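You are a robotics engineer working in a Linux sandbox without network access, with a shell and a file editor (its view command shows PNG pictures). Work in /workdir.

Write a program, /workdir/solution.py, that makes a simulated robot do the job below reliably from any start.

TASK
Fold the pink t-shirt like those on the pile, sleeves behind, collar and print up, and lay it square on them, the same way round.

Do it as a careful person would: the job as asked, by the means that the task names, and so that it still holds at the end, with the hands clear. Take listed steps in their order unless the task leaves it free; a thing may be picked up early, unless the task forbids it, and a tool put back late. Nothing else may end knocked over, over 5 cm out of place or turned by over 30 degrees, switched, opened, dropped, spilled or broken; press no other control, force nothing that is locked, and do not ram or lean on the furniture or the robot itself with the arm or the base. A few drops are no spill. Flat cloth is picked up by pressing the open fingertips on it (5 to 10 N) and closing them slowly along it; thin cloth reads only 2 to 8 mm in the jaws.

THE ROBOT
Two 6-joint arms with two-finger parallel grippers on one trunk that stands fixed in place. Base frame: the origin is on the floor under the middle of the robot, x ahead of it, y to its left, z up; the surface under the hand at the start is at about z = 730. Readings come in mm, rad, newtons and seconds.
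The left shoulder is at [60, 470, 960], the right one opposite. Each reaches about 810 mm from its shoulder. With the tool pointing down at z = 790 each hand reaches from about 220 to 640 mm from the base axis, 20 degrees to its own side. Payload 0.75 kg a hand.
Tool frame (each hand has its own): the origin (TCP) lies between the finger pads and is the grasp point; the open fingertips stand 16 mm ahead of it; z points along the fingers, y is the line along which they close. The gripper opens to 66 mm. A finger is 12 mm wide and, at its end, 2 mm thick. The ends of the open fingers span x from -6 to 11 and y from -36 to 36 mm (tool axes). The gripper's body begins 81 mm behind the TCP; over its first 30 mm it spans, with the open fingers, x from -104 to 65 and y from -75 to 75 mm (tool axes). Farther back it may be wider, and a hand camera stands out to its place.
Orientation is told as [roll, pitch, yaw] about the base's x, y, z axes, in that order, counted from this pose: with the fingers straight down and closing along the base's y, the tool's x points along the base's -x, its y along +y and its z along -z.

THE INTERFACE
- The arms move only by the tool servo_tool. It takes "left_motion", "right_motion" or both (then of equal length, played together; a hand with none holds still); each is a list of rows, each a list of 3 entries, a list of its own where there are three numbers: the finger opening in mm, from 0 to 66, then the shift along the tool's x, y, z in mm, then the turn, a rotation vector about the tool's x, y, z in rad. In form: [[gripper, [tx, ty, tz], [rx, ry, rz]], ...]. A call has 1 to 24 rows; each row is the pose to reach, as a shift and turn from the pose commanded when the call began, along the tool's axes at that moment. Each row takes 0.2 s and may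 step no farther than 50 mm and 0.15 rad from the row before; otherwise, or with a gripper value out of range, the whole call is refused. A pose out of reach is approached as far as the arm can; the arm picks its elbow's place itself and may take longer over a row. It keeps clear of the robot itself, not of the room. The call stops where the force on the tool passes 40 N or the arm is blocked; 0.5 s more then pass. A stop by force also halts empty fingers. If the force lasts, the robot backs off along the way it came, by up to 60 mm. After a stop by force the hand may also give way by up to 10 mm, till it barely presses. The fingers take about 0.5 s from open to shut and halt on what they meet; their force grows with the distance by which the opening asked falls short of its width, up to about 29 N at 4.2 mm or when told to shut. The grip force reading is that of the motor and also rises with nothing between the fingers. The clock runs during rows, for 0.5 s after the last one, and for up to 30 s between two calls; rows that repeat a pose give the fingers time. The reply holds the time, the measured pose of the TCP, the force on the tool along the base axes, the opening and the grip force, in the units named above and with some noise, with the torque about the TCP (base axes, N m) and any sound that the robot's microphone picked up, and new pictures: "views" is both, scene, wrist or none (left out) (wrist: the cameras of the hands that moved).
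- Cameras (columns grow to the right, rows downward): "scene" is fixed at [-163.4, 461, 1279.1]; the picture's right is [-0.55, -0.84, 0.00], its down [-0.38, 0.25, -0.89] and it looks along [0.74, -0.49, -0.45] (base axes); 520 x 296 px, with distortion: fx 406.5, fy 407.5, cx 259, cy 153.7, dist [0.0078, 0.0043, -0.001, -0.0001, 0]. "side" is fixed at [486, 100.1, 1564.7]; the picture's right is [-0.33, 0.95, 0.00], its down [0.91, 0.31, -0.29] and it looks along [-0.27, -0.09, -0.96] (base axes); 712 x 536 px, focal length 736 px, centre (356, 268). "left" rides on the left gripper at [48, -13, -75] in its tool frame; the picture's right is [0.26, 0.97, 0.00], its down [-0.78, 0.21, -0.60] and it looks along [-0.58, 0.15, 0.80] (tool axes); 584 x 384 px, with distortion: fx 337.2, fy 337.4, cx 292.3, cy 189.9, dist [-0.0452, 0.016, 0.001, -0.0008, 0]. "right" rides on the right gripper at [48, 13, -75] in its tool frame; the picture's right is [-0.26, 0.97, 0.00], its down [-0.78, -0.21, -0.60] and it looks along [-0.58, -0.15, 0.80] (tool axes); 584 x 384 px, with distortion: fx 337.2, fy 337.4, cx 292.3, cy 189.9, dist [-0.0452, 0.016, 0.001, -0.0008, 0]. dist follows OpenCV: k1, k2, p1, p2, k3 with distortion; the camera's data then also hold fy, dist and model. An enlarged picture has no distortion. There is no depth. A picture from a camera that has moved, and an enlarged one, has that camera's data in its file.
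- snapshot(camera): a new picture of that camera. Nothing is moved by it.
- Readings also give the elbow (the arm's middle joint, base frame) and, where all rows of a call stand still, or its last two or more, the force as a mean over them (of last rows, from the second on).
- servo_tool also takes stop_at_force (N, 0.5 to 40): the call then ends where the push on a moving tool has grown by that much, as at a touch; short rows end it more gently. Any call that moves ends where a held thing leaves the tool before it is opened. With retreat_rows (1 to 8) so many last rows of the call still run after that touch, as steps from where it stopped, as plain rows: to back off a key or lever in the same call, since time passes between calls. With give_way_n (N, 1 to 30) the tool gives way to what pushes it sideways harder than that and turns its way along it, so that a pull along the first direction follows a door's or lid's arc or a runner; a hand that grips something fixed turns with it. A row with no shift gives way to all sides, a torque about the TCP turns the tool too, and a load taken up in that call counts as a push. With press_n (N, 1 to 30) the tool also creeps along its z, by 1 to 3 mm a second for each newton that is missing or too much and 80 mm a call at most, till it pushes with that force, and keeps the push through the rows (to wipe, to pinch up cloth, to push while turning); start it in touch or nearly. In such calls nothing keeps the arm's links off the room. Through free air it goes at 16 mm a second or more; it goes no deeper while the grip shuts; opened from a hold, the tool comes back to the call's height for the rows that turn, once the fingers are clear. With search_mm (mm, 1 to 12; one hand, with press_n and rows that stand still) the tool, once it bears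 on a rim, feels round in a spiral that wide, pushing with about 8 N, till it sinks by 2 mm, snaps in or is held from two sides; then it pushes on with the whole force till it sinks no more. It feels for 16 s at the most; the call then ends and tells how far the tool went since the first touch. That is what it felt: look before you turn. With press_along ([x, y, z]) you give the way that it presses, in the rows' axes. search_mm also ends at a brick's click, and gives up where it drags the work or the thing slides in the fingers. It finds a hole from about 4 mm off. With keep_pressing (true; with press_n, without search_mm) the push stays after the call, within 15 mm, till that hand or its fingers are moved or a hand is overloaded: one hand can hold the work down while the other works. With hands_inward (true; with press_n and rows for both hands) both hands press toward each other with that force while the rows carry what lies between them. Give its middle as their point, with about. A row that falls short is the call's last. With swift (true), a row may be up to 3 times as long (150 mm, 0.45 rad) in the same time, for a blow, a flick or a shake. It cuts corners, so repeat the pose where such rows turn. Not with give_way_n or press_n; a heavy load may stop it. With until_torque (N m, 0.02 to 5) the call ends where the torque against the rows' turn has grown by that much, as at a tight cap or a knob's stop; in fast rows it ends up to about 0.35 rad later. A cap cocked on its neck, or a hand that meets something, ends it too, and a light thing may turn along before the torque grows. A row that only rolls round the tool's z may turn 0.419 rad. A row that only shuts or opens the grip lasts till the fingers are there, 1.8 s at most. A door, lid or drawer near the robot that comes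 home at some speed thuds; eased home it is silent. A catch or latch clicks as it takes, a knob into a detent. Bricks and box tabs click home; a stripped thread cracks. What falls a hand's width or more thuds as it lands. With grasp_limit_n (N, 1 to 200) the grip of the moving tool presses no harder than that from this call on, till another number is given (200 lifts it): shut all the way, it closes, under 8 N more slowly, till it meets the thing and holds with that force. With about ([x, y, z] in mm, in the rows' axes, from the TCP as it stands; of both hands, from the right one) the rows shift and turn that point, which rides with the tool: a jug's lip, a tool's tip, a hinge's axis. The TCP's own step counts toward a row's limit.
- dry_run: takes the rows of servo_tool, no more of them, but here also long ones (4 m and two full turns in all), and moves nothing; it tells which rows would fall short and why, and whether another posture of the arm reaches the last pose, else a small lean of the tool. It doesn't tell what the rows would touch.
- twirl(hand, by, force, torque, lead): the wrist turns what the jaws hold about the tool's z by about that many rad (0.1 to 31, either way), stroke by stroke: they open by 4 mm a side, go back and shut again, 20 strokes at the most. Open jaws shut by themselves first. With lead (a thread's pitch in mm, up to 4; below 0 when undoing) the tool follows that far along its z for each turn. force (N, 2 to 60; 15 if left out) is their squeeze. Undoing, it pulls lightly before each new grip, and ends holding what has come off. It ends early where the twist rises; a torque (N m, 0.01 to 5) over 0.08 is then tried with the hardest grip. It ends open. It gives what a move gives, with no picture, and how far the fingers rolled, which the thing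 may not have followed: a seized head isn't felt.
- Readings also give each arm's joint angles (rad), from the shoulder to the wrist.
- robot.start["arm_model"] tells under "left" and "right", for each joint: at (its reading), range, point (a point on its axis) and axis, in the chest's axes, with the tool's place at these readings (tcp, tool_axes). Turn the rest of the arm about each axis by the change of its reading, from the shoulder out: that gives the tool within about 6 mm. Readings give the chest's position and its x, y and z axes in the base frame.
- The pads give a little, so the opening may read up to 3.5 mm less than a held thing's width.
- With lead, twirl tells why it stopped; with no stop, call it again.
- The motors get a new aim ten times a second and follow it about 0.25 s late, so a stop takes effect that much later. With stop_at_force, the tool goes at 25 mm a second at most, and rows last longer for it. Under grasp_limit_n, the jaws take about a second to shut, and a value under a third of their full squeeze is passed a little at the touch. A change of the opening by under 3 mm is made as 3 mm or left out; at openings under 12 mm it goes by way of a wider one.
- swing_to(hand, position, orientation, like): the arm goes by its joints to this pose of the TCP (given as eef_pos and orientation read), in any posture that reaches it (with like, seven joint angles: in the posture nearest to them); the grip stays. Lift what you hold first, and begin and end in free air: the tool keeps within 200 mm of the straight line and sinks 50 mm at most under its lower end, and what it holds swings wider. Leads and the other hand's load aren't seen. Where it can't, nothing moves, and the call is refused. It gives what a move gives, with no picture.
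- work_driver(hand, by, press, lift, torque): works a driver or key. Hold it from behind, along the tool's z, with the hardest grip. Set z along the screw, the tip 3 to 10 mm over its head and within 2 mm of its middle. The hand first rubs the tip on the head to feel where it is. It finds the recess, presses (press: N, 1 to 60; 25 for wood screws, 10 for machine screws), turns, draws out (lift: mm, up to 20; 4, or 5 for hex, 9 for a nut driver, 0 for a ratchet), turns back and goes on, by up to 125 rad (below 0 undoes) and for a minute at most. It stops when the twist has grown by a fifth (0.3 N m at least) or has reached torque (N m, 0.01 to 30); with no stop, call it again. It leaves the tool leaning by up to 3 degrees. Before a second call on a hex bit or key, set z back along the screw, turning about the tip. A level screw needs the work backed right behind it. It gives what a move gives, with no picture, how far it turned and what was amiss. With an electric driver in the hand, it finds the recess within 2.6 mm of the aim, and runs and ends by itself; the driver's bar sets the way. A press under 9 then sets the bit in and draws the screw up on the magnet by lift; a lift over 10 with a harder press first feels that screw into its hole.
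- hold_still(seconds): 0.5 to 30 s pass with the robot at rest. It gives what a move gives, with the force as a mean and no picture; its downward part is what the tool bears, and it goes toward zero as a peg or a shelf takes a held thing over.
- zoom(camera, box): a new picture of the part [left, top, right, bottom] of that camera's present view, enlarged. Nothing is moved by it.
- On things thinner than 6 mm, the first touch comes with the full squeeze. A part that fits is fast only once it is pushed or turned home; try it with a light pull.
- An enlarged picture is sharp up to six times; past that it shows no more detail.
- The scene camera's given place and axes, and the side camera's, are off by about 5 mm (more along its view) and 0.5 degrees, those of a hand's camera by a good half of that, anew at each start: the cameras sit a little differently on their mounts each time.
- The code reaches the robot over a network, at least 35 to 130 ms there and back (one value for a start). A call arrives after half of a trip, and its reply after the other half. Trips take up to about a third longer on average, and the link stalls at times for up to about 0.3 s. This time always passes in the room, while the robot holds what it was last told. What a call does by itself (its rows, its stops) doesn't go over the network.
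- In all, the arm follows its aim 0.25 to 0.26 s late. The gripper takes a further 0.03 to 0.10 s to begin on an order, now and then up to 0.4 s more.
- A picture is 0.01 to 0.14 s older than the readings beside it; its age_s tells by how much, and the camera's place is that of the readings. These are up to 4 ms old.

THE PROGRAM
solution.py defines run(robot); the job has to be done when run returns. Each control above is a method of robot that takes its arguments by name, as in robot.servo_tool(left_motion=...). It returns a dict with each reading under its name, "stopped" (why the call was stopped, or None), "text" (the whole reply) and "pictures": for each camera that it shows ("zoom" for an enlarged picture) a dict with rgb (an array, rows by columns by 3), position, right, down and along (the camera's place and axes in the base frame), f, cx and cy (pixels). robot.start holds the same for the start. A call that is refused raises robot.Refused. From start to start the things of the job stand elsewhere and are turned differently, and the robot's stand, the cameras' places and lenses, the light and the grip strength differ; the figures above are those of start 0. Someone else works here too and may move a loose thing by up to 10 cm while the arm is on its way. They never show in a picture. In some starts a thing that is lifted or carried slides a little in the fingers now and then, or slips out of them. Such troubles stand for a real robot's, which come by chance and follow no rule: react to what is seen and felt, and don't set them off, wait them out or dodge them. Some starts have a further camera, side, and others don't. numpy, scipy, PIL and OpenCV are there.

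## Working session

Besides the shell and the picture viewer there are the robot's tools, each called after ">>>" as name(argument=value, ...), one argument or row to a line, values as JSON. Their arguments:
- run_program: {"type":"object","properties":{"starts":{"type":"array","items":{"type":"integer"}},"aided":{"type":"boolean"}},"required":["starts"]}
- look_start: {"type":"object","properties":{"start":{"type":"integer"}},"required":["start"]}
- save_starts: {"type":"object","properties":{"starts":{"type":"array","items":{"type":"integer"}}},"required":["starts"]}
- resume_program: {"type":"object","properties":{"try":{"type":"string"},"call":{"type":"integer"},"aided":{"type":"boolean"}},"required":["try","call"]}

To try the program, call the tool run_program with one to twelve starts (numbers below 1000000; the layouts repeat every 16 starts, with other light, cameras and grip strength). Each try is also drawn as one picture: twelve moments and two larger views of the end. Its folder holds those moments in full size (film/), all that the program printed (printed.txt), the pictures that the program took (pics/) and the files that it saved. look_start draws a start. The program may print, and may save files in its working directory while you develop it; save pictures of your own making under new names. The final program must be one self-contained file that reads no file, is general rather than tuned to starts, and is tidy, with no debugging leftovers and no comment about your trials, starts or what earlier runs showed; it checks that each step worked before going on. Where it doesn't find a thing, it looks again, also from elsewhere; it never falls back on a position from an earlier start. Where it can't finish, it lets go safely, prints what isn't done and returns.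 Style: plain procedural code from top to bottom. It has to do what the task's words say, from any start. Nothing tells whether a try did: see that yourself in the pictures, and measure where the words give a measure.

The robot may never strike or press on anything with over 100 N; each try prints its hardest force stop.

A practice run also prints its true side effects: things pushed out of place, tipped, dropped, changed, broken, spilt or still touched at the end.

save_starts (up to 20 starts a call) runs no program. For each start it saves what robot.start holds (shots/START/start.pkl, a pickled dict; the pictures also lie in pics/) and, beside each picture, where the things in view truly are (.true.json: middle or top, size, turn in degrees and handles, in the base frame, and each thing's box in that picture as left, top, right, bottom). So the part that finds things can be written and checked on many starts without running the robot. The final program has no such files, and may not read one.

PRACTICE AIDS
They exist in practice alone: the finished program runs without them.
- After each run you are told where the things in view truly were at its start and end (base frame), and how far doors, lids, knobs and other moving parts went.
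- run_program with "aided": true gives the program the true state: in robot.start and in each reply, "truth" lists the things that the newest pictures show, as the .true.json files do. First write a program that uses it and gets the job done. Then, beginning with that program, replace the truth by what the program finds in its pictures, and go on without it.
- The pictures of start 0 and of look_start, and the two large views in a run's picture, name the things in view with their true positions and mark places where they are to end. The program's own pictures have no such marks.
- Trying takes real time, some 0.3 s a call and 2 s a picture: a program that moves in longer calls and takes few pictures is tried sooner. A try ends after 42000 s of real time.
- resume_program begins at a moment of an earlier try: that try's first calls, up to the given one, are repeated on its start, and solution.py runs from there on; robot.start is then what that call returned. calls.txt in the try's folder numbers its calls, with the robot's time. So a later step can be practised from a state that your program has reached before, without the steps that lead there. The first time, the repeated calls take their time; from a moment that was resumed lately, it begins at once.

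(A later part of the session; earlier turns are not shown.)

```bash
cd /workdir/dev && cat core.py
```

```text
"""Fold the pink t-shirt like those on the pile and lay it square on them.

The shirt is turned across the table, both sides are folded under, and the
strip is lifted by its middle and laid on the pile, the hem half underneath.
That takes both hands, so the pile is drawn within their reach and then put back.

Lengths are in mm and headings in degrees. A place on a shirt is (u, v): u runs
from the hem to the collar and v to the left of the middle line.
"""
from collections import namedtuple
from types import SimpleNamespace

import cv2
import numpy as np
from scipy import ndimage, optimize
from scipy.spatial.transform import Rotation

HANDS = {"left": 1, "right": -1}
UP = np.array([0.0, 0.0, 1.0])
DOWNWARD = np.diag([-1.0, 1.0, -1.0])
TABLE = 730.0
PILE_HEIGHT = 42.0
OPEN = 66.0

# Corners of the gripper, from the fingertips in tool axes.
GRIPPER = np.array([(x, y, z) for x in (-28, 28) for y in (-75, 75) for z in (-97, -130)]
                   + [(x, y, z) for x, z in ((66, -92), (-104, -97), (-104, -135)) for y in (-22, 22)]
                   + [(x, y, -55) for x in (-18, 22) for y in (-35, 35)], float)
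LEANS = np.radians([(x, y, 0) for x in range(-70, 71, 5) for y in range(-70, 71, 5)])

# Likely errors of a camera (place, turn) and of its arm (place, joint angles).
CAMERA_ERRORS = np.r_[[3.0] * 3, [0.006] * 3]
ARM_ERRORS = np.r_[[5.0] * 3, np.radians([1, 1, 1, 3, 2.5, 3])]

# The shirt's outline, running on past the hem, and the middle and radius of its print.
LEFT_HALF = np.array([(-50, 166.5), (262, 167), (249, 204), (340, 258), (347, 252), (380, 200),
                      (409, 141), (438, 68), (449, 55), (437, 28), (434, 1)])
OUTLINE = np.vstack([LEFT_HALF, LEFT_HALF[::-1] * [1, -1]]).astype(np.float32)
OUTLINE_DISTANCE = np.array([[-cv2.pointPolygonTest(OUTLINE, (u, v), True) for v in range(0, 400, 2)] for u in range(-150, 600, 2)])
PRINT_U, PRINT_RADIUS = 290, 54
MIDDLE = 225
PACKET_MIDDLE = 337

CELL = 5
GRID = np.stack(np.meshgrid(np.arange(0, 850, CELL), np.arange(-850, 650, CELL), indexing="ij"), -1)

# For each side fold: the line's v at the hem and at the shoulder, and the hands' way from
# their highest point back to it, as (inward, upward). The second stays tauter, to spare the first.
SIDE_FOLDS = ((73, 69, [(160, 177), (134, 130), (62, 46), (12, 17), (-16, 12)]),
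              (78, 74, [(145, 158), (123, 116), (42, 54), (4, 24), (-8, 12)]))
FLAP_LEAN = 35, 28

# The strip folds in half at this u. Tilting the hands after the pinch keeps its hanging sides folded.
HALF_FOLD = 209
PINCH_TILT, HANG_TILT = 36, 49

# Where the strip and the pile lie for that step.
STRIP_PLACE, STRIP_HEADING = np.array([420.0, 118.0]), 5
PILE_PLACE, PILE_HEADING = np.array([390.0, -145.0]), 19

# A shirt lies with (MIDDLE, 0) at (x, y) and shows from u = start on. Of its sides, none, the left
# or both are folded, at v = width there and at v = width + taper at the collar.
Shirt = namedtuple("Shirt", "x y heading folds width taper start height")
FLAT = Shirt(450, 0, 0, 0, 89, 0, 0, 2)
FOLDED = Shirt(330, -400, 0, 2, 89, 0, MIDDLE, PILE_HEIGHT - 8)

state = SimpleNamespace()


class Trouble(Exception):
    """A step didn't work."""


# ---------------------------------------------------------------- geometry

def direction(heading):
    angle = np.radians(heading)
    return np.stack([np.cos(angle), np.sin(angle)], -1)


def heading_of(vector):
    return np.degrees(np.arctan2(vector[1], vector[0]))


def wrapped(degrees):
    return (degrees + 180) % 360 - 180


def above(xy, height):
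    xy = np.asarray(xy, float)
    return np.concatenate([xy, np.full(xy.shape[:-1] + (1,), TABLE + height)], -1)


def turned(vector):
    return Rotation.from_rotvec(vector).as_matrix()


def turn_between(a, b):
    return Rotation.from_matrix(a.T @ b).as_rotvec()


def tool_axes(yaw, tilt=0):
    """Fingers closing across yaw, their tips level and tilted toward it."""
    angles = np.stack(np.broadcast_arrays(yaw, -np.asarray(tilt)), -1)
    return Rotation.from_euler("ZY", angles, degrees=True).as_matrix() @ DOWNWARD


def lean_and_yaw(hand, tool):
    """A tool's lean from upright, and its yaw counted from the middle of the wrist's range."""
    axis = np.cross(-UP, tool[:, 2])
    lean = axis * np.arccos(np.clip(-tool[2, 2], -1, 1)) / (np.linalg.norm(axis) + 1e-9)
    middle = -30 * HANDS[hand]
    return np.r_[lean, np.radians(middle + wrapped(heading_of(-turned(-lean) @ tool[:, 0]) - middle))]


def leaned(tool, heading, degrees):
    return turned(np.r_[direction(heading - 90), 0] * np.radians(degrees)) @ tool


def spot(shirt, u, v=0):
    u, v = np.asarray(u, float)[..., None], np.asarray(v, float)[..., None]
    return (shirt.x, shirt.y) + (u - MIDDLE) * direction(shirt.heading) + v * direction(shirt.heading + 90)


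def on_shirt(shirt, points):
    offset = points - np.array([shirt.x, shirt.y])
    return offset @ direction(shirt.heading) + MIDDLE, offset @ direction(shirt.heading + 90)


def is_packet(shirt):
    return shirt.start > MIDDLE / 2


def middle_of(shirt):
    return spot(shirt, PACKET_MIDDLE if is_packet(shirt) else MIDDLE)


def placed(shirt, place, heading):
    """The same shirt with its middle at this place."""
    x, y = place - middle_of(shirt._replace(x=0, y=0, heading=heading))
    return shirt._replace(x=x, y=y, heading=heading)


def lies_at(shirt, place, heading, distance, turn):
    return np.linalg.norm(place - middle_of(shirt)) < distance and abs(wrapped(heading - shirt.heading)) < turn


def half_width(shirt, u):
    return shirt.width + shirt.taper * (u / MIDDLE - 1)


def outside(shirt, points):
    """How far the points lie outside the shirt's outline; negative within it."""
    u, v = on_shirt(shirt, points)
    whole = ndimage.map_coordinates(OUTLINE_DISTANCE, [(u + 150) / 2, abs(v) / 2], order=1, mode="nearest")
    edge = half_width(shirt, u)
    return np.max([whole, shirt.start - u, v - edge, -v - edge][:2 + shirt.folds], 0)


def curve(corners, step):
    """Evenly spaced points along a line with rounded corners, eased at its ends."""
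    points = np.array(corners, float)
    for _ in range(2):
        cuts = np.stack([0.75 * points[:-1] + 0.25 * points[1:], 0.25 * points[:-1] + 0.75 * points[1:]], 1)
        points = np.vstack([points[0], *cuts, points[-1]])
    length = np.r_[0, np.cumsum(np.linalg.norm(np.diff(points, axis=0), axis=1))]
    stops = eased(length[-1] / step) * length[-1]
    return np.stack([np.interp(stops, length, column) for column in points.T], 1)


def eased(steps):
    sizes = np.r_[0.5, np.ones(max(int(np.ceil(steps)) - 1, 0)), 0.5]
    return np.cumsum(sizes) / sizes.sum()


# ---------------------------------------------------------------- the arms

def arm(hand, tip, tool):
    """Joint axes, points on them and joint angles for fingertip poses."""
    shoulder = np.array([60, 470 * HANDS[hand], 960.0])
    wrist = tip - 216 * tool[..., 2] - shoulder
    radius, span = np.hypot(wrist[..., 0], wrist[..., 1]), np.linalg.norm(wrist, axis=-1)
    bent = np.minimum(span, 604)
    slope = np.arctan2(radius, wrist[..., 2])
    upper = slope - np.arccos(np.clip((306 ** 2 + bent ** 2 - 300 ** 2) / (612 * bent), -1, 1))
    lower = slope + np.arccos(np.clip((300 ** 2 + bent ** 2 - 306 ** 2) / (600 * bent), -1, 1))
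    outward = wrist * [1, 1, 0] / radius[..., None]
    elbow = 306 * (outward * np.sin(upper)[..., None] + UP * np.cos(upper)[..., None])
    forearm = outward * np.sin(lower)[..., None] + UP * np.cos(lower)[..., None]
    across = np.cross(UP, outward)
    hinge = np.cross(forearm, tool[..., 2])
    sine = np.linalg.norm(hinge, axis=-1)
    axes = (UP, across, across, forearm, hinge / (sine[..., None] + 1e-9), tool[..., 2])
    points = (0 * wrist, 0 * wrist, elbow, wrist, wrist, wrist)
    return SimpleNamespace(
        axes=np.stack(np.broadcast_arrays(*axes), -2), points=np.stack(points, -2) + shoulder, span=span, upper=upper,
        twist=np.arctan2((np.cross(across, hinge) * forearm).sum(-1), (across * hinge).sum(-1)),
        bend=np.arctan2(sine, (forearm * tool[..., 2]).sum(-1)),
        roll=np.arctan2((hinge * tool[..., 0]).sum(-1), (hinge * tool[..., 1]).sum(-1)))


def strain(hand, tip, tool):
    """By about how many mm poses pass the arm's limits or near the trunk, wall or table."""
    joints = arm(hand, tip, tool)
    body = np.asarray(tip)[..., None, :] + np.einsum("...ij,kj->...ki", tool, GRIPPER)
    excess = np.broadcast_arrays(
        joints.span - 585, (joints.upper - 1.38) * 400, (0.3 - joints.bend) * 200, (joints.bend - 2.05) * 200,
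        (abs(joints.twist) - 1.9) * 100, (abs(joints.roll) - 2.85) * 200,
        np.minimum(195 - body[..., 0], 850 - body[..., 2]).max(-1),
        body[..., 0].max(-1) - state.wall, TABLE + 15 - body[..., 2].min(-1), 0)
    return np.max(excess, 0)


def reading(hand):
    """The fingertips' place and the tool's axes as the motors tell them."""
    tool = Rotation.from_euler("xyz", state.reply[hand + "_orientation"]).as_matrix() @ DOWNWARD
    return np.array(state.reply[hand + "_eef_pos"]) + 16 * tool[:, 2], tool


def misreading(joints, tip, errors):
    """The shift and turn from a pose as read to the true one."""
    shift = errors[6:9] + errors[9:] @ np.cross(joints.axes, tip - joints.points)
    return shift, turned(errors[9:] @ joints.axes)


def pose(hand):
    tip, tool = reading(hand)
    shift, turn = misreading(arm(hand, tip, tool), tip, state.errors[hand])
    return tip + shift, turn @ tool


def as_read(hand, tip, tool):
    read_tip, read_tool = tip, tool
    for _ in range(2):
        shift, turn = misreading(arm(hand, read_tip, read_tool), read_tip, state.errors[hand])
        read_tip, read_tool = tip - shift, turn.T @ tool
    return read_tip, read_tool


def play(paths, per_call=24, **options):
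    """Take the hands along their lists of (fingertip place, tool axes, opening).

    Each call starts from the readings, so short calls keep closer to the path.
    """
    ahead = [{hand: (*as_read(hand, tip, tool), gap) for hand, (tip, tool, gap) in zip(paths, stop)}
             for stop in zip(*paths.values())]
    hitches = 0
    while ahead:
        begin = last = {hand: reading(hand) for hand in paths}
        rows, passed = [], []
        for index, stop in enumerate(ahead):
            moves = {hand: (stop[hand][0] - last[hand][0], turn_between(last[hand][1], stop[hand][1])) for hand in paths}
            parts = 1 + int(max(max(np.linalg.norm(shift) / 47, np.linalg.norm(turn) / 0.148) for shift, turn in moves.values()))
            for share in np.arange(1, parts + 1) / parts:
                rows.append({hand: (last[hand][0] + shift * share, last[hand][1] @ turned(turn * share), stop[hand][2])
                             for hand, (shift, turn) in moves.items()})
                passed.append(index + (share == 1))
            last = stop
        rows = rows[:int(np.ceil(len(rows) / np.ceil(len(rows) / per_call)))]
        motions = {}
        for hand, (tip0, tool0) in begin.items():
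            motions[hand + "_motion"] = [
                [float(gap), (tool0.T @ (tip - tip0 - 16 * (tool - tool0)[:, 2])).tolist(), turn_between(tool0, tool).tolist()]
                for tip, tool, gap in (row[hand] for row in rows)]
            state.gap[hand] = rows[-1][hand][2]
        state.reply = state.robot.servo_tool(views="none", **motions, **options)
        reached = passed[len(rows) - 1]
        stopped = state.reply["stopped"]
        if stopped or "out of reach" in state.reply["text"]:
            hitches += 1
            if hitches > 4 or (stopped and "left the tool" not in state.reply["text"]):
                raise Trouble("an arm was stopped on its way")
            misses = [sum(np.linalg.norm(row[hand][0] - reading(hand)[0]) + abs(row[hand][2] - state.reply[hand + "_grip_width"])
                          + 100 * np.linalg.norm(turn_between(row[hand][1], reading(hand)[1])) for hand in paths) for row in rows]
            reached = max(passed[int(np.argmin(misses))], 1)
        ahead = ahead[reached:]


def within_reach(hand, tips, tools):
    """The tools along a path, leaned smoothly and no more than reach and room demand."""
    size = (LEANS ** 2).sum(1)
    change = 12 * ((LEANS[:, None] - LEANS) ** 2).sum(-1)
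    cost, came_from, leans = np.where(size == 0, 0, 1e9), [], turned(LEANS)
    for tip, tool in zip(tips, tools):
        total = cost + change
        came_from.append(total.argmin(1))
        cost = total.min(1) + size + strain(hand, tip, leans @ tool) ** 2 / 4
    chosen = [cost.argmin()]
    for earlier in came_from[:0:-1]:
        chosen.append(earlier[chosen[-1]])
    lean = LEANS[chosen[::-1]]
    lean[1:-1] = (lean[:-2] + 2 * lean[1:-1] + lean[2:]) / 4
    return turned(lean) @ np.array(tools)


def follow(tips, tools=None, gap=None, per_call=24):
    """Take the fingertips along these points while the tools turn to the given axes."""
    paths = {}
    for hand, points in tips.items():
        now = pose(hand)[1]
        turns = np.linspace(lean_and_yaw(hand, now), lean_and_yaw(hand, tools[hand] if tools else now), len(points) + 1)[1:]
        wanted = turned(turns[:, :3]) @ tool_axes(np.degrees(turns[:, 3]))
        paths[hand] = [(tip, tool, state.gap[hand] if gap is None else gap)
                       for tip, tool in zip(points, within_reach(hand, points, wanted))]
    play(paths, per_call)


def move(goals, gap=None, step=42):
    """Take each hand straight to its (fingertip place, tool axes)."""
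    now = {hand: pose(hand) for hand in goals}
    shares = eased(max(max(np.linalg.norm(tip - now[hand][0]) / step,
                           np.linalg.norm(lean_and_yaw(hand, tool) - lean_and_yaw(hand, now[hand][1])) / 0.135)
                       for hand, (tip, tool) in goals.items()))
    follow({hand: now[hand][0] + np.outer(shares, tip - now[hand][0]) for hand, (tip, _) in goals.items()},
           {hand: tool for hand, (_, tool) in goals.items()}, gap)


def shift_by(shifts, gap=None, step=25):
    move({hand: (pose(hand)[0] + shift, pose(hand)[1]) for hand, shift in shifts.items()}, gap, step)


def set_fingers(hands, gaps, **options):
    play({hand: [(*pose(hand), gap) for gap in gaps] for hand in hands}, **options)


def level_tool(hand, xy, yaw, tilt=0):
    """Axes near these with which both fingertips can press on the table at xy."""
    turns, tilts = (grid.ravel() for grid in np.meshgrid(np.arange(-30, 31, 3), np.arange(-45, 46, 3)))
    tools = tool_axes(yaw + turns, tilts)
    return tools[np.argmin(strain(hand, above(xy, -15), tools) ** 2 + (turns / 15) ** 2 + ((tilts - tilt) / 30) ** 2)]


def hover(grips, gap, height=0):
    move({hand: (above(xy, height + 70), tool) for hand, (xy, tool) in grips.items()}, gap)


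def descend(grips, gap, height):
    for clearance in (16, 0):
        play({hand: [(above(xy, height + clearance), tool, gap)] * 2 for hand, (xy, tool) in grips.items()})


def let_go(hands, gap=24):
< truncated lines 344-597 >
...UP))
    scales = 1 + np.outer(np.linspace(0, stretch, len(turns)), [1, 1, 0])
    play({hand: [(centre + np.r_[shift, 0] + spin @ (pose(hand)[0] - centre) * scale, spin @ pose(hand)[1], state.gap[hand])
                 for shift, spin, scale in zip(shifts, spins, scales)] for hand in hands}, **options)


def press(hands, newtons):
    """Options for a move in which these hands keep pressing straight down."""
    down = np.mean([-UP @ pose(hand)[1] for hand in hands], 0)
    return {"press_n": newtons, "press_along": (down / np.linalg.norm(down)).tolist()}


def press_down(grips, gap, height, newtons):
    """Set the fingertips on the cloth, till they sink no farther."""
    descend(grips, gap, height + 8)
    for _ in range(3):
        before = {hand: pose(hand)[0][2] for hand in grips}
        set_fingers(grips, [gap] * 3, **press(grips, newtons))
        if all(before[hand] - pose(hand)[0][2] < 7 for hand in grips):
            return


def slide_shirt(shirt, place, heading):
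    """Slide and turn the shirt on the table under both hands' fingertips."""
    for _ in range(4):
        if lies_at(shirt, place, heading, 30, 8):
            return shirt
        goal = placed(shirt, place, heading)
        grips = sliding_grips(shirt, goal)
        hover(grips, 24)
        if still_there("pink", shirt, HANDS):
            press_down(grips, 24, shirt.height, 5)
            way, turn = place - middle_of(shirt), heading - shirt.heading
            shares = eased(max(abs(turn) / 7, np.linalg.norm(way) / 15))
            carry_along(HANDS, middle_of(shirt), np.outer(1 - (1 - shares) ** 2, way), shares * turn, stretch=0.06, **press(HANDS, 5))
            shift_by(dict.fromkeys(HANDS, 70 * UP), step=35)
            shirt = goal
        shirt = find("pink", [shirt])
    raise Trouble("the pink t-shirt couldn't be turned")


def thickness(hand):
    """What the fingers hold, as a firm grip would read it."""
    return state.reply[hand + "_grip_width"] - 0.05 * max(25 - state.reply[hand + "_gripper_force"], 0)


def work_fingers(hands, gaps, drift, newtons):
    """Open or close the pressing fingers; the hands shift by drift for each mm that the fingers close."""
    play({hand: [(pose(hand)[0] + np.r_[drift, 0] * (state.gap[hand] - gap) + pose(hand)[1][:, 0] * 0.1 * row, pose(hand)[1], gap)
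                 for row, gap in enumerate(gaps)] for hand in hands}, grasp_limit_n=25, **press(hands, newtons))


def holding(hands):
    return all(thickness(hand) > 1.4 for hand in hands)


def pinch(grips, gap, least, height, newtons, drift=np.zeros(2)):
    """Press the open fingertips on the cloth, close them and lift a little; tell whether they hold it."""
    hands = list(grips)
    press_down(grips, gap, height, newtons)
    for attempt in range(3):
        work_fingers(hands, [*range(gap - 5, 7, -5), 5, 0, 0], drift, min(newtons + 2 * attempt, 10))
        hands = [hand for hand in hands if thickness(hand) < least]
        if not hands or attempt == 2 or (attempt == 1 and not holding(hands)):
            break
        work_fingers(hands, np.linspace(0, gap, 5)[1:], drift, 3)
        set_fingers(hands, [gap] * 3, **press(hands, min(newtons + 2 * attempt + 2, 10)))
    if holding(grips):
        play({hand: [(pose(hand)[0] + UP * rise, pose(hand)[1], 0) for rise in (10, 22, 34)] for hand in grips})
    if holding(grips):
        return True
    let_go(grips, gap)
    return False


def fold_side(shirt):
    """Lift the next side along its fold line, let the flap hang, and lay the shirt back on top of it."""
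    side, gap = (1, -1)[shirt.folds], 44
    at_hem, at_shoulder, fall = SIDE_FOLDS[shirt.folds]
    reach, lift = fall[0]
    rise = [(0, 15), (8, 40), (0.35 * reach, 0.72 * lift), (0.8 * reach, lift), (reach, lift)]
    for attempt in range(4):
        ends = {"left": (396 - 6 * attempt, at_shoulder), "right": (shirt.start + 22 + 6 * attempt, at_hem)}
        inward = -side * direction(shirt.heading + 90)
        places = {hand: spot(shirt, u, side * (v + gap / 2)) for hand, (u, v) in ends.items()}
        grips = {hand: (xy, level_tool(hand, xy, shirt.heading - 90 - 90 * HANDS[hand])) for hand, xy in places.items()}
        hover(grips, gap)
        shapes = [shirt]
        if still_there("pink", shirt, HANDS) and pinch(grips, gap, 2.5, shirt.height, 6, inward / 2):
            slack = max(shirt.start, 0)
            line = {hand: spot(shirt, u + HANDS[hand] * slack / 2, side * v) for hand, (u, v) in ends.items()}
            for corners, lean in ((rise, FLAP_LEAN[0]), (fall, FLAP_LEAN[1])):
                follow({hand: np.array([above(line[hand] + inward * d, z) for d, z in curve(corners, 28)]) for hand in HANDS},
                       {hand: leaned(tool, heading_of(inward), lean) for hand, (_, tool) in grips.items()})
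            let_go(HANDS)
            shapes.insert(0, shirt._replace(folds=shirt.folds + 1, start=0, height=10))
        seen = find("pink", shapes)
        if seen.folds > shirt.folds and seen.width < 115:
            return seen
        shirt = seen if seen.folds == shirt.folds else placed(shirt, middle_of(seen), seen.heading)
    raise Trouble("a side of it didn't fold under")


def draw_pile():
    """Slide the pile under the right hand's fingertips to where both hands reach over it."""
    for _ in range(5):
        pile, centre = state.pile, middle_of(state.pile)
        if lies_at(pile, PILE_PLACE, PILE_HEADING, 22, 9):
            return
        grips = {"right": (centre, level_tool("right", centre, pile.heading + 60))}
        hover(grips, OPEN, PILE_HEIGHT)
        if still_there("green", pile, list(grips)):
            state.home = state.home or pile
            press_down(grips, OPEN, PILE_HEIGHT, 9)
            way, turn = (PILE_PLACE - centre) * 1.03, PILE_HEADING - pile.heading
            shares = eased(max(np.linalg.norm(way) / 18, abs(turn) / 5))
            carry_along(grips, centre, np.outer(shares, way), shares * turn, **press(grips, 9))
            shift_by({"right": 70 * UP}, step=35)
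            pile = placed(pile, PILE_PLACE, PILE_HEADING)
        state.pile = find("green", [pile], ["right"], spread=45)
    if not lies_at(state.pile, PILE_PLACE, PILE_HEADING, 45, 20):
        raise Trouble("the pile couldn't be drawn within reach")


def carry_strip(corners, apart, step, tilt, lean, per_call=24):
    """Take the strip's fold through corners of (place, height, heading), held at v = apart on either side."""
    points = curve([(*xy, height, heading) for xy, height, heading in corners], step)
    places, heights, headings = points[:, :2], points[:, 2], points[:, 3]
    tips = {hand: np.c_[places + side * apart * direction(headings + 90), TABLE + heights] for hand, side in HANDS.items()}
    tools = {hand: leaned(tool_axes(headings[-1] - side * 90, tilt), headings[-1], lean) for hand, side in HANDS.items()}
    follow(tips, tools, per_call=per_call)


def lift_strip(shirt):
    """Pinch the strip where it is to fold in half and raise it a little; tell where it lay and is held."""
    gap = 50
    for _ in range(4):
        grips = {hand: (spot(shirt, HALF_FOLD, side * max(shirt.width - 45, 41)), tool_axes(shirt.heading - side * 90, PINCH_TILT))
                 for hand, side in HANDS.items()}
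        hover(grips, gap)
        if not still_there("green", state.pile, ["right"]):
            state.pile = find_pile()
            draw_pile()
        elif still_there("pink", shirt, HANDS) and pinch(grips, gap, 4.4, shirt.height, 7):
            apart = np.linalg.norm(pose("left")[0] - pose("right")[0]) / 2 + 1
            low, high = ((spot(shirt, HALF_FOLD + along), height, shirt.heading) for along, height in ((0, 20), (24, 130)))
            carry_strip([low, high], apart, 30, PINCH_TILT + 4, 4)
            if holding(HANDS):
                return shirt, apart
            carry_strip([high, low], apart, 30, PINCH_TILT, 0)
            let_go(HANDS)
        shirt = find("pink", [shirt])
    raise Trouble("it couldn't be lifted by its middle")


def square_up(pile):
    """Nudge both sides of the folded shirt in line with the pile's."""
    def beside(v):
        return {hand: (spot(pile, PACKET_MIDDLE + 45, side * v), tool_axes(pile.heading - side * 90, 12)) for hand, side in HANDS.items()}

    gap = 46
    hover(beside(140), gap, PILE_HEIGHT)
    descend(beside(140), gap, 37)
    for stops in ([(115, 37)] * 2, [(92, 37)] * 2, [(92, 37)] * 2, [(107, 40), (127, 52), (132, 90), (132, 130)]):
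        play({hand: [(above(beside(v)[hand][0], height), beside(v)[hand][1], gap) for v, height in stops] for hand in HANDS})


def lay_on_pile(shirt):
    """Lift the strip by its middle and lay it on the pile, from the collar end to the fold."""
    shirt, apart = lift_strip(shirt)
    pile = state.pile
    rise = [(spot(shirt, HALF_FOLD + along), height, shirt.heading) for along, height in ((24, 130), (40, 220), (40, 300), (40, 327))]
    top, landed, low, down = ((spot(pile, PACKET_MIDDLE + along, aside), PILE_HEIGHT + height, pile.heading)
                              for along, aside, height in ((138, 3, 280), (68, 3, 200), (-52, 2, 70), (-96, 0, 18)))
    carry_strip([*rise, top], apart, 30, HANG_TILT, 12)
    if not holding(HANDS):
        raise Trouble("it slipped out of the fingers")
    carry_strip([top, landed], apart, 15, HANG_TILT, 12, per_call=2)
    carry_strip([landed, low], apart, 24, HANG_TILT, 12, per_call=4)
    carry_strip([low, down], apart, 18, PINCH_TILT, 12, per_call=3)
    let_go(HANDS)
    state.pile, state.top = pile._replace(height=PILE_HEIGHT + 22), "pink"
    square_up(pile)
    state.pile = find("pink", [state.pile], tolerance=0.25)
    if not lies_at(state.pile, middle_of(pile), pile.heading, 25, 15):
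        raise Trouble("it came to lie askew")


def push_plan(pile, side):
    """A push on one side of the pile, along a gentle curve toward its home, and what it leaves to do."""
    normal, depth = pile.heading + side, 92 if side % 180 else 114
    centre, shares = middle_of(pile), eased(11)

    def path(values):
        steps = np.diff(shares, prepend=0) * values[0]
        bends = np.repeat(values[1:], 3) * steps
        return np.cumsum(direction(normal + np.cumsum(bends) - bends / 2) * steps[:, None], 0), np.cumsum(bends)

    def miss(values):
        shifts, turns = path(values)
        return np.r_[(centre + shifts[-1] - middle_of(state.home)) / 15, (pile.heading + turns[-1] - state.home.heading) / 8, 3 * values[1:]]

    fit = optimize.least_squares(miss, [50, 0, 0, 0, 0], bounds=([5] + [-0.24] * 4, [520] + [0.24] * 4), x_scale=[1000, 1, 1, 1, 1])
    shifts, turns = path(fit.x)
    contact = centre - depth * direction(normal) - 95 * fit.x[1:].mean() * direction(normal + 90)
    begin = contact - 28 * direction(normal)
    spins = turned(np.outer(np.radians(turns), UP))
    tips = np.vstack([above(begin, 8), above(centre + shifts, 8) + spins @ np.r_[contact - centre, 0]])
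    tilts = np.arange(28, -1, -2)
    tools = np.concatenate([tool_axes(normal, tilts), tool_axes(normal + 180, -tilts)])
    strains = strain("right", tips[:, None], np.concatenate([tools[None], spins[:, None] @ tools])).max(0)
    best = np.argmin(strains + np.tile(28 - tilts, 2) / 4)
    return SimpleNamespace(begin=begin, contact=contact, tool=tools[best], shifts=shifts, turns=turns, normal=normal,
                           cost=fit.cost + (strains[best] / 12) ** 2 + (side > 0))


def push_pile(pile):
    """Push the pile toward its home with the right hand's two fingertips; tell where it should be now."""
    push = min((push_plan(pile, side) for side in (-90, 0, 90, 180)), key=lambda plan: plan.cost)
    grips = {"right": (push.begin, push.tool)}
    hover(grips, OPEN, 30)
    descend(grips, OPEN, 11)
    if pose("right")[0][2] > TABLE + 25:
        shift_by({"right": 90 * UP})
        return pile
    play({"right": [(above(xy, 11), push.tool, OPEN) for xy in np.linspace(push.begin, push.contact, 3)[1:]]})
    rows = np.linspace(0, 11, max(round(np.linalg.norm(push.shifts[-1]) / 16), 3))
    x, y, turns = (np.interp(rows, range(12), column) for column in (*push.shifts.T, push.turns))
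    carry_along(grips, middle_of(pile), np.c_[x, y], turns, per_call=8)
    back = np.r_[direction(push.normal + turns[-1]) * -30, 0]
    follow({"right": pose("right")[0] + np.array([back / 2, back, back + 45 * UP, back + 90 * UP])})
    return placed(pile, middle_of(pile) + push.shifts[-1], pile.heading + turns[-1])


def put_pile_back():
    if state.home is None:
        return
    pile, place = state.pile, middle_of(state.home)
    for attempt in range(5):
        if lies_at(pile, place, state.home.heading, 20 + 4 * attempt, 14 + 3 * attempt):
            return
        pile = find(state.top, [push_pile(pile)], ["right"], spread=21, tolerance=0.25, turn=140)
    if not lies_at(pile, place, state.home.heading, 42, 26):
        raise Trouble("it didn't follow the pushes")


def work_place(shirt, pile):
    """Where the flat shirt can turn clear of the wall and the pile."""
    corners = spot(pile, np.linspace(MIDDLE, 449, 9), 105)
    room = np.sqrt(np.maximum(295 ** 2 - (corners[:, 0] - 400) ** 2, 0))
    return np.array([400, np.clip(max((corners[:, 1] + room).max(), min(shirt.y + 90, 40)), -40, 140)])


def fold_and_stack():
    shirt = survey()
    state.wall = spot(shirt, 449)[0] + 35
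    state.pile = find_pile()
    if shirt.y < -45:
        shirt = slide_shirt(shirt, np.array([min(shirt.x, 440), 20]), shirt.heading)
    shirt = slide_shirt(shirt, work_place(shirt, state.pile), 90)
    shirt = fold_side(fold_side(shirt))
    shirt = slide_shirt(shirt, STRIP_PLACE, STRIP_HEADING)
    draw_pile()
    lay_on_pile(shirt)


def stand_clear():
    """Lower and let go of any cloth still held, and take the hands up and to their sides."""
    shut = [hand for hand in HANDS if state.gap[hand] == 0]
    if shut:
        shift_by({hand: UP * min(TABLE + 100 - pose(hand)[0][2], 0) for hand in shut})
        let_go(shut, OPEN)
    low = [hand for hand in HANDS if pose(hand)[0][2] < TABLE + 140]
    if low:
        shift_by({hand: UP * (TABLE + 150 - pose(hand)[0][2]) for hand in low})
    move({hand: (np.array([330, 380 * side, 1020.0]), tool_axes(-side * 60)) for hand, side in HANDS.items()})


def run(robot):
    state.robot, state.reply, state.wall = robot, robot.start, 680
    state.gap = dict.fromkeys(HANDS, OPEN)
    state.errors = {"left": np.zeros(15), "right": np.zeros(15), "scene": np.zeros(6)}
    state.pile, state.home, state.top = None, None, "green"
    for step, failure in ((fold_and_stack, "The pink t-shirt isn't folded square on the pile"),
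                          (stand_clear, "The hands aren't clear"),
                          (put_pile_back, "The pile isn't back in its place"),
                          (stand_clear, "The hands aren't clear")):
        try:
            step()
        except (Trouble, robot.Refused) as trouble:
            print("%s: %s." % (failure, trouble))
```

```bash
cd /workdir && ls runs | tail -15; cat runs/050_start126/log.txt | tail -40; cat runs/050_start126/printed.txt | tail; cat runs/050_start126/calls.txt | tail -20
```

```text
049_start117
049_start118
049_start99
050_start115
050_start119
050_start120
050_start121
050_start122
050_start123
050_start124
050_start125
050_start126
050_start127
050_start128
050_start129
 75.1 refine ((),pink,S(385,45,88,2,77,-8,0,10)) -> S(385,44,88,2,82,-11,0,10)
 75.1 search ((),pink,S(381,49,88,1,77,-8,0,10),30) -> S(375,45,85,1,77,-8,0,10)
 75.1 refine ((),pink,S(375,45,85,1,77,-8,0,10)) -> S(275,39,107,1,-29,-93,0,10)
 75.1 agreement ((),pink,S(385,44,88,2,82,-11,0,10)) -> (1.00,0.00)
 75.1 agreement ((),pink,S(275,39,107,1,-29,-93,0,10)) -> (0.98,0.13)
 75.1 agreement ((),pink,S(385,44,88,2,82,-11,0,10)) -> (1.00,0.00)
 75.1 fold_side (S(381,49,88,1,77,-8,0,10)) -> S(385,44,88,2,82,-11,0,10)
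 75.1   TRUE fold_side [[338,-176,732],[413,-174,731],[359,177,737],[360,172,731],[392,250,733]] [384,55,739] 758
 78.4     . 9  l[340,163,814]w23.0/0F[0,1,2] r[438,-68,811]w23.8/0F[-4,-4,1]
 78.4 agreement ((),pink,S(385,44,88,2,82,-11,0,10),15) -> (0.76,0.01)
 79.8     . 3  l[334,173,764]w23.0/0F[0,1,2] r[437,-68,770]w23.8/0F[0,0,3]
 80.8     . 2  l[336,172,747]w23.0/0F[0,0,2] r[433,-73,748]w23.8/0F[0,-1,2]
 82.0     . 3 P l[336,172,740]w23.0/0F[-1,0,3] r[433,-73,740]w23.8/0F[0,0,2]
 83.2     . 3 P l[337,172,737]w23.0/0F[-2,2,9] r[434,-73,734]w23.8/0F[-2,-1,5]
 86.5     . 13 P l[547,189,738]w23.0/0F[-9,5,7] r[314,45,734]w23.8/0F[-3,-9,7]
 87.8     . 3  l[540,192,786]w23.0/0F[0,0,-3] r[303,42,779]w23.8/0F[1,2,-3]
 90.3     . 9  l[369,239,1062]w65.9/0F[1,1,-2] r[335,-73,1073]w65.9/0F[0,0,-2]
 90.3 search ((),pink,S(420,118,5,2,82,-11,0,10),30) -> S(430,115,8,2,82,-11,0,10)
 90.3 refine ((),pink,S(430,115,8,2,82,-11,0,10)) -> S(431,117,9,2,83,-13,0,10)
 90.3 agreement ((),pink,S(431,117,9,2,83,-13,0,10)) -> (0.89,0.01)
 90.3 agreement ((),pink,S(431,117,9,2,83,-13,0,10)) -> (0.89,0.01)
 90.3 slide_shirt (S(385,44,88,2,82,-11,0,10),[420,118],5) -> S(431,117,9,2,83,-13,0,10)
 90.3   TRUE slide_shirt [[198,126,732],[212,44,732],[547,164,737],[544,162,731],[628,142,732]] [433,117,738] 754
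 93.8     . 12  l[368,239,1064]w65.9/0F[1,0,-2] r[393,-440,849]w65.9/0F[1,1,2]
 93.8 agreement ((),green,S(276,-432,-9,2,89,0,225,34),15) -> (0.80,0.00)
 95.2     . 3  l[368,239,1064]w65.9/0F[2,0,-1] r[388,-452,797]w65.9/0F[1,0,3]
 96.2     . 2  l[369,239,1064]w65.9/0F[1,0,-2] r[387,-453,780]w65.9/0F[0,0,3]
 97.4     . 3 P l[369,239,1064]w65.9/0F[1,0,-2] r[387,-452,769]w65.9/0F[1,-1,3]
 98.8     . 3 P l[368,239,1065]w65.9/0F[-1,1,-1] r[388,-452,766]w65.9/0F[0,0,2] stopped in row 3 (right hand): the force on the tool passed its limit at 40 N (the readings are from after the stop); the commanded pose is now the measured one ['stops so far: 1, the hardest at 40 N', 'stopped in row 3 (right hand): the force on the tool passed its limit at 40 N (the readings are from after the stop); the commanded pose is now the measured one']
100.6     . 6  l[368,239,1065]w65.9/0F[-2,1,-1] r[382,-453,872]w65.9/0F[0,-1,-4] None ['stops so far: 1, the hardest at 40 N']
102.6     . 6  l[330,379,1021]w65.9/0F[3,-2,2] r[330,-382,1020]w65.9/0F[0,0,-3] None ['stops so far: 1, the hardest at 40 N']
102.6 stand_clear () -> S(276,-432,-9,2,89,0,225,34)
102.6   TRUE stand_clear [[198,126,732],[212,44,732],[547,164,737],[544,162,731],[628,142,732]] [433,117,738] 754
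102.6   TRUE green [382,-454,761] -98.0
103.7     . 2  l[330,379,1020]w65.9/0F[3,-2,1] r[330,-380,1021]w65.9/0F[0,-1,-2] None ['stops so far: 1, the hardest at 40 N']
103.7 stand_clear () -> S(276,-432,-9,2,89,0,225,34)
103.7   TRUE stand_clear [[198,126,732],[212,44,732],[547,164,737],[544,162,731],[628,142,732]] [433,117,738] 754
103.7   TRUE green [382,-454,761] -98.0
103.7 ERRORS {'left': [-0.03806, 3.6978, 0.06826, -0.00413, 0.00098, 0.00073, 3.11465, 1.72172, -0.60361, 0.00465, -0.00292, -0.00787, -0.01109, 0.02845, 0.05528], 'right': [-0.33419, -2.33799, 1.01297, -0.00061, 0.00107, 0.00061, -1.68542, 3.11228, -2.57152, 0.01793, 0.00485, -0.01113, -0.05515, -0.01701, -0.04834], 'scene': [-1.09475, -3.96902, -1.75617, 0.0057, 0.00163, -0.01266]}
103.7 errors [0,4,0,0,0,0,3,2,-1,0,0,0,-1,2,3] [0,-2,1,0,0,0,-2,3,-3,1,0,-1,-3,-1,-3] [-1,-4,-2,0,0,-1]
L 14 {}
The pink t-shirt isn't folded square on the pile: an arm was stopped on its way.
t 103.7
83 83.2 s servo_tool
84 86.5 s servo_tool
85 87.8 s servo_tool
86 90.3 s servo_tool
87 90.4 s snapshot
88 90.5 s snapshot
89 90.6 s snapshot
90 90.8 s snapshot
91 93.8 s servo_tool
92 93.9 s snapshot
93 94.0 s snapshot
94 95.2 s servo_tool
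95 96.2 s servo_tool
96 97.4 s servo_tool
97 98.8 s servo_tool
98 100.6 s servo_tool
99 102.6 s servo_tool
100 102.7 s snapshot
101 103.7 s servo_tool
102 103.8 s snapshot
```

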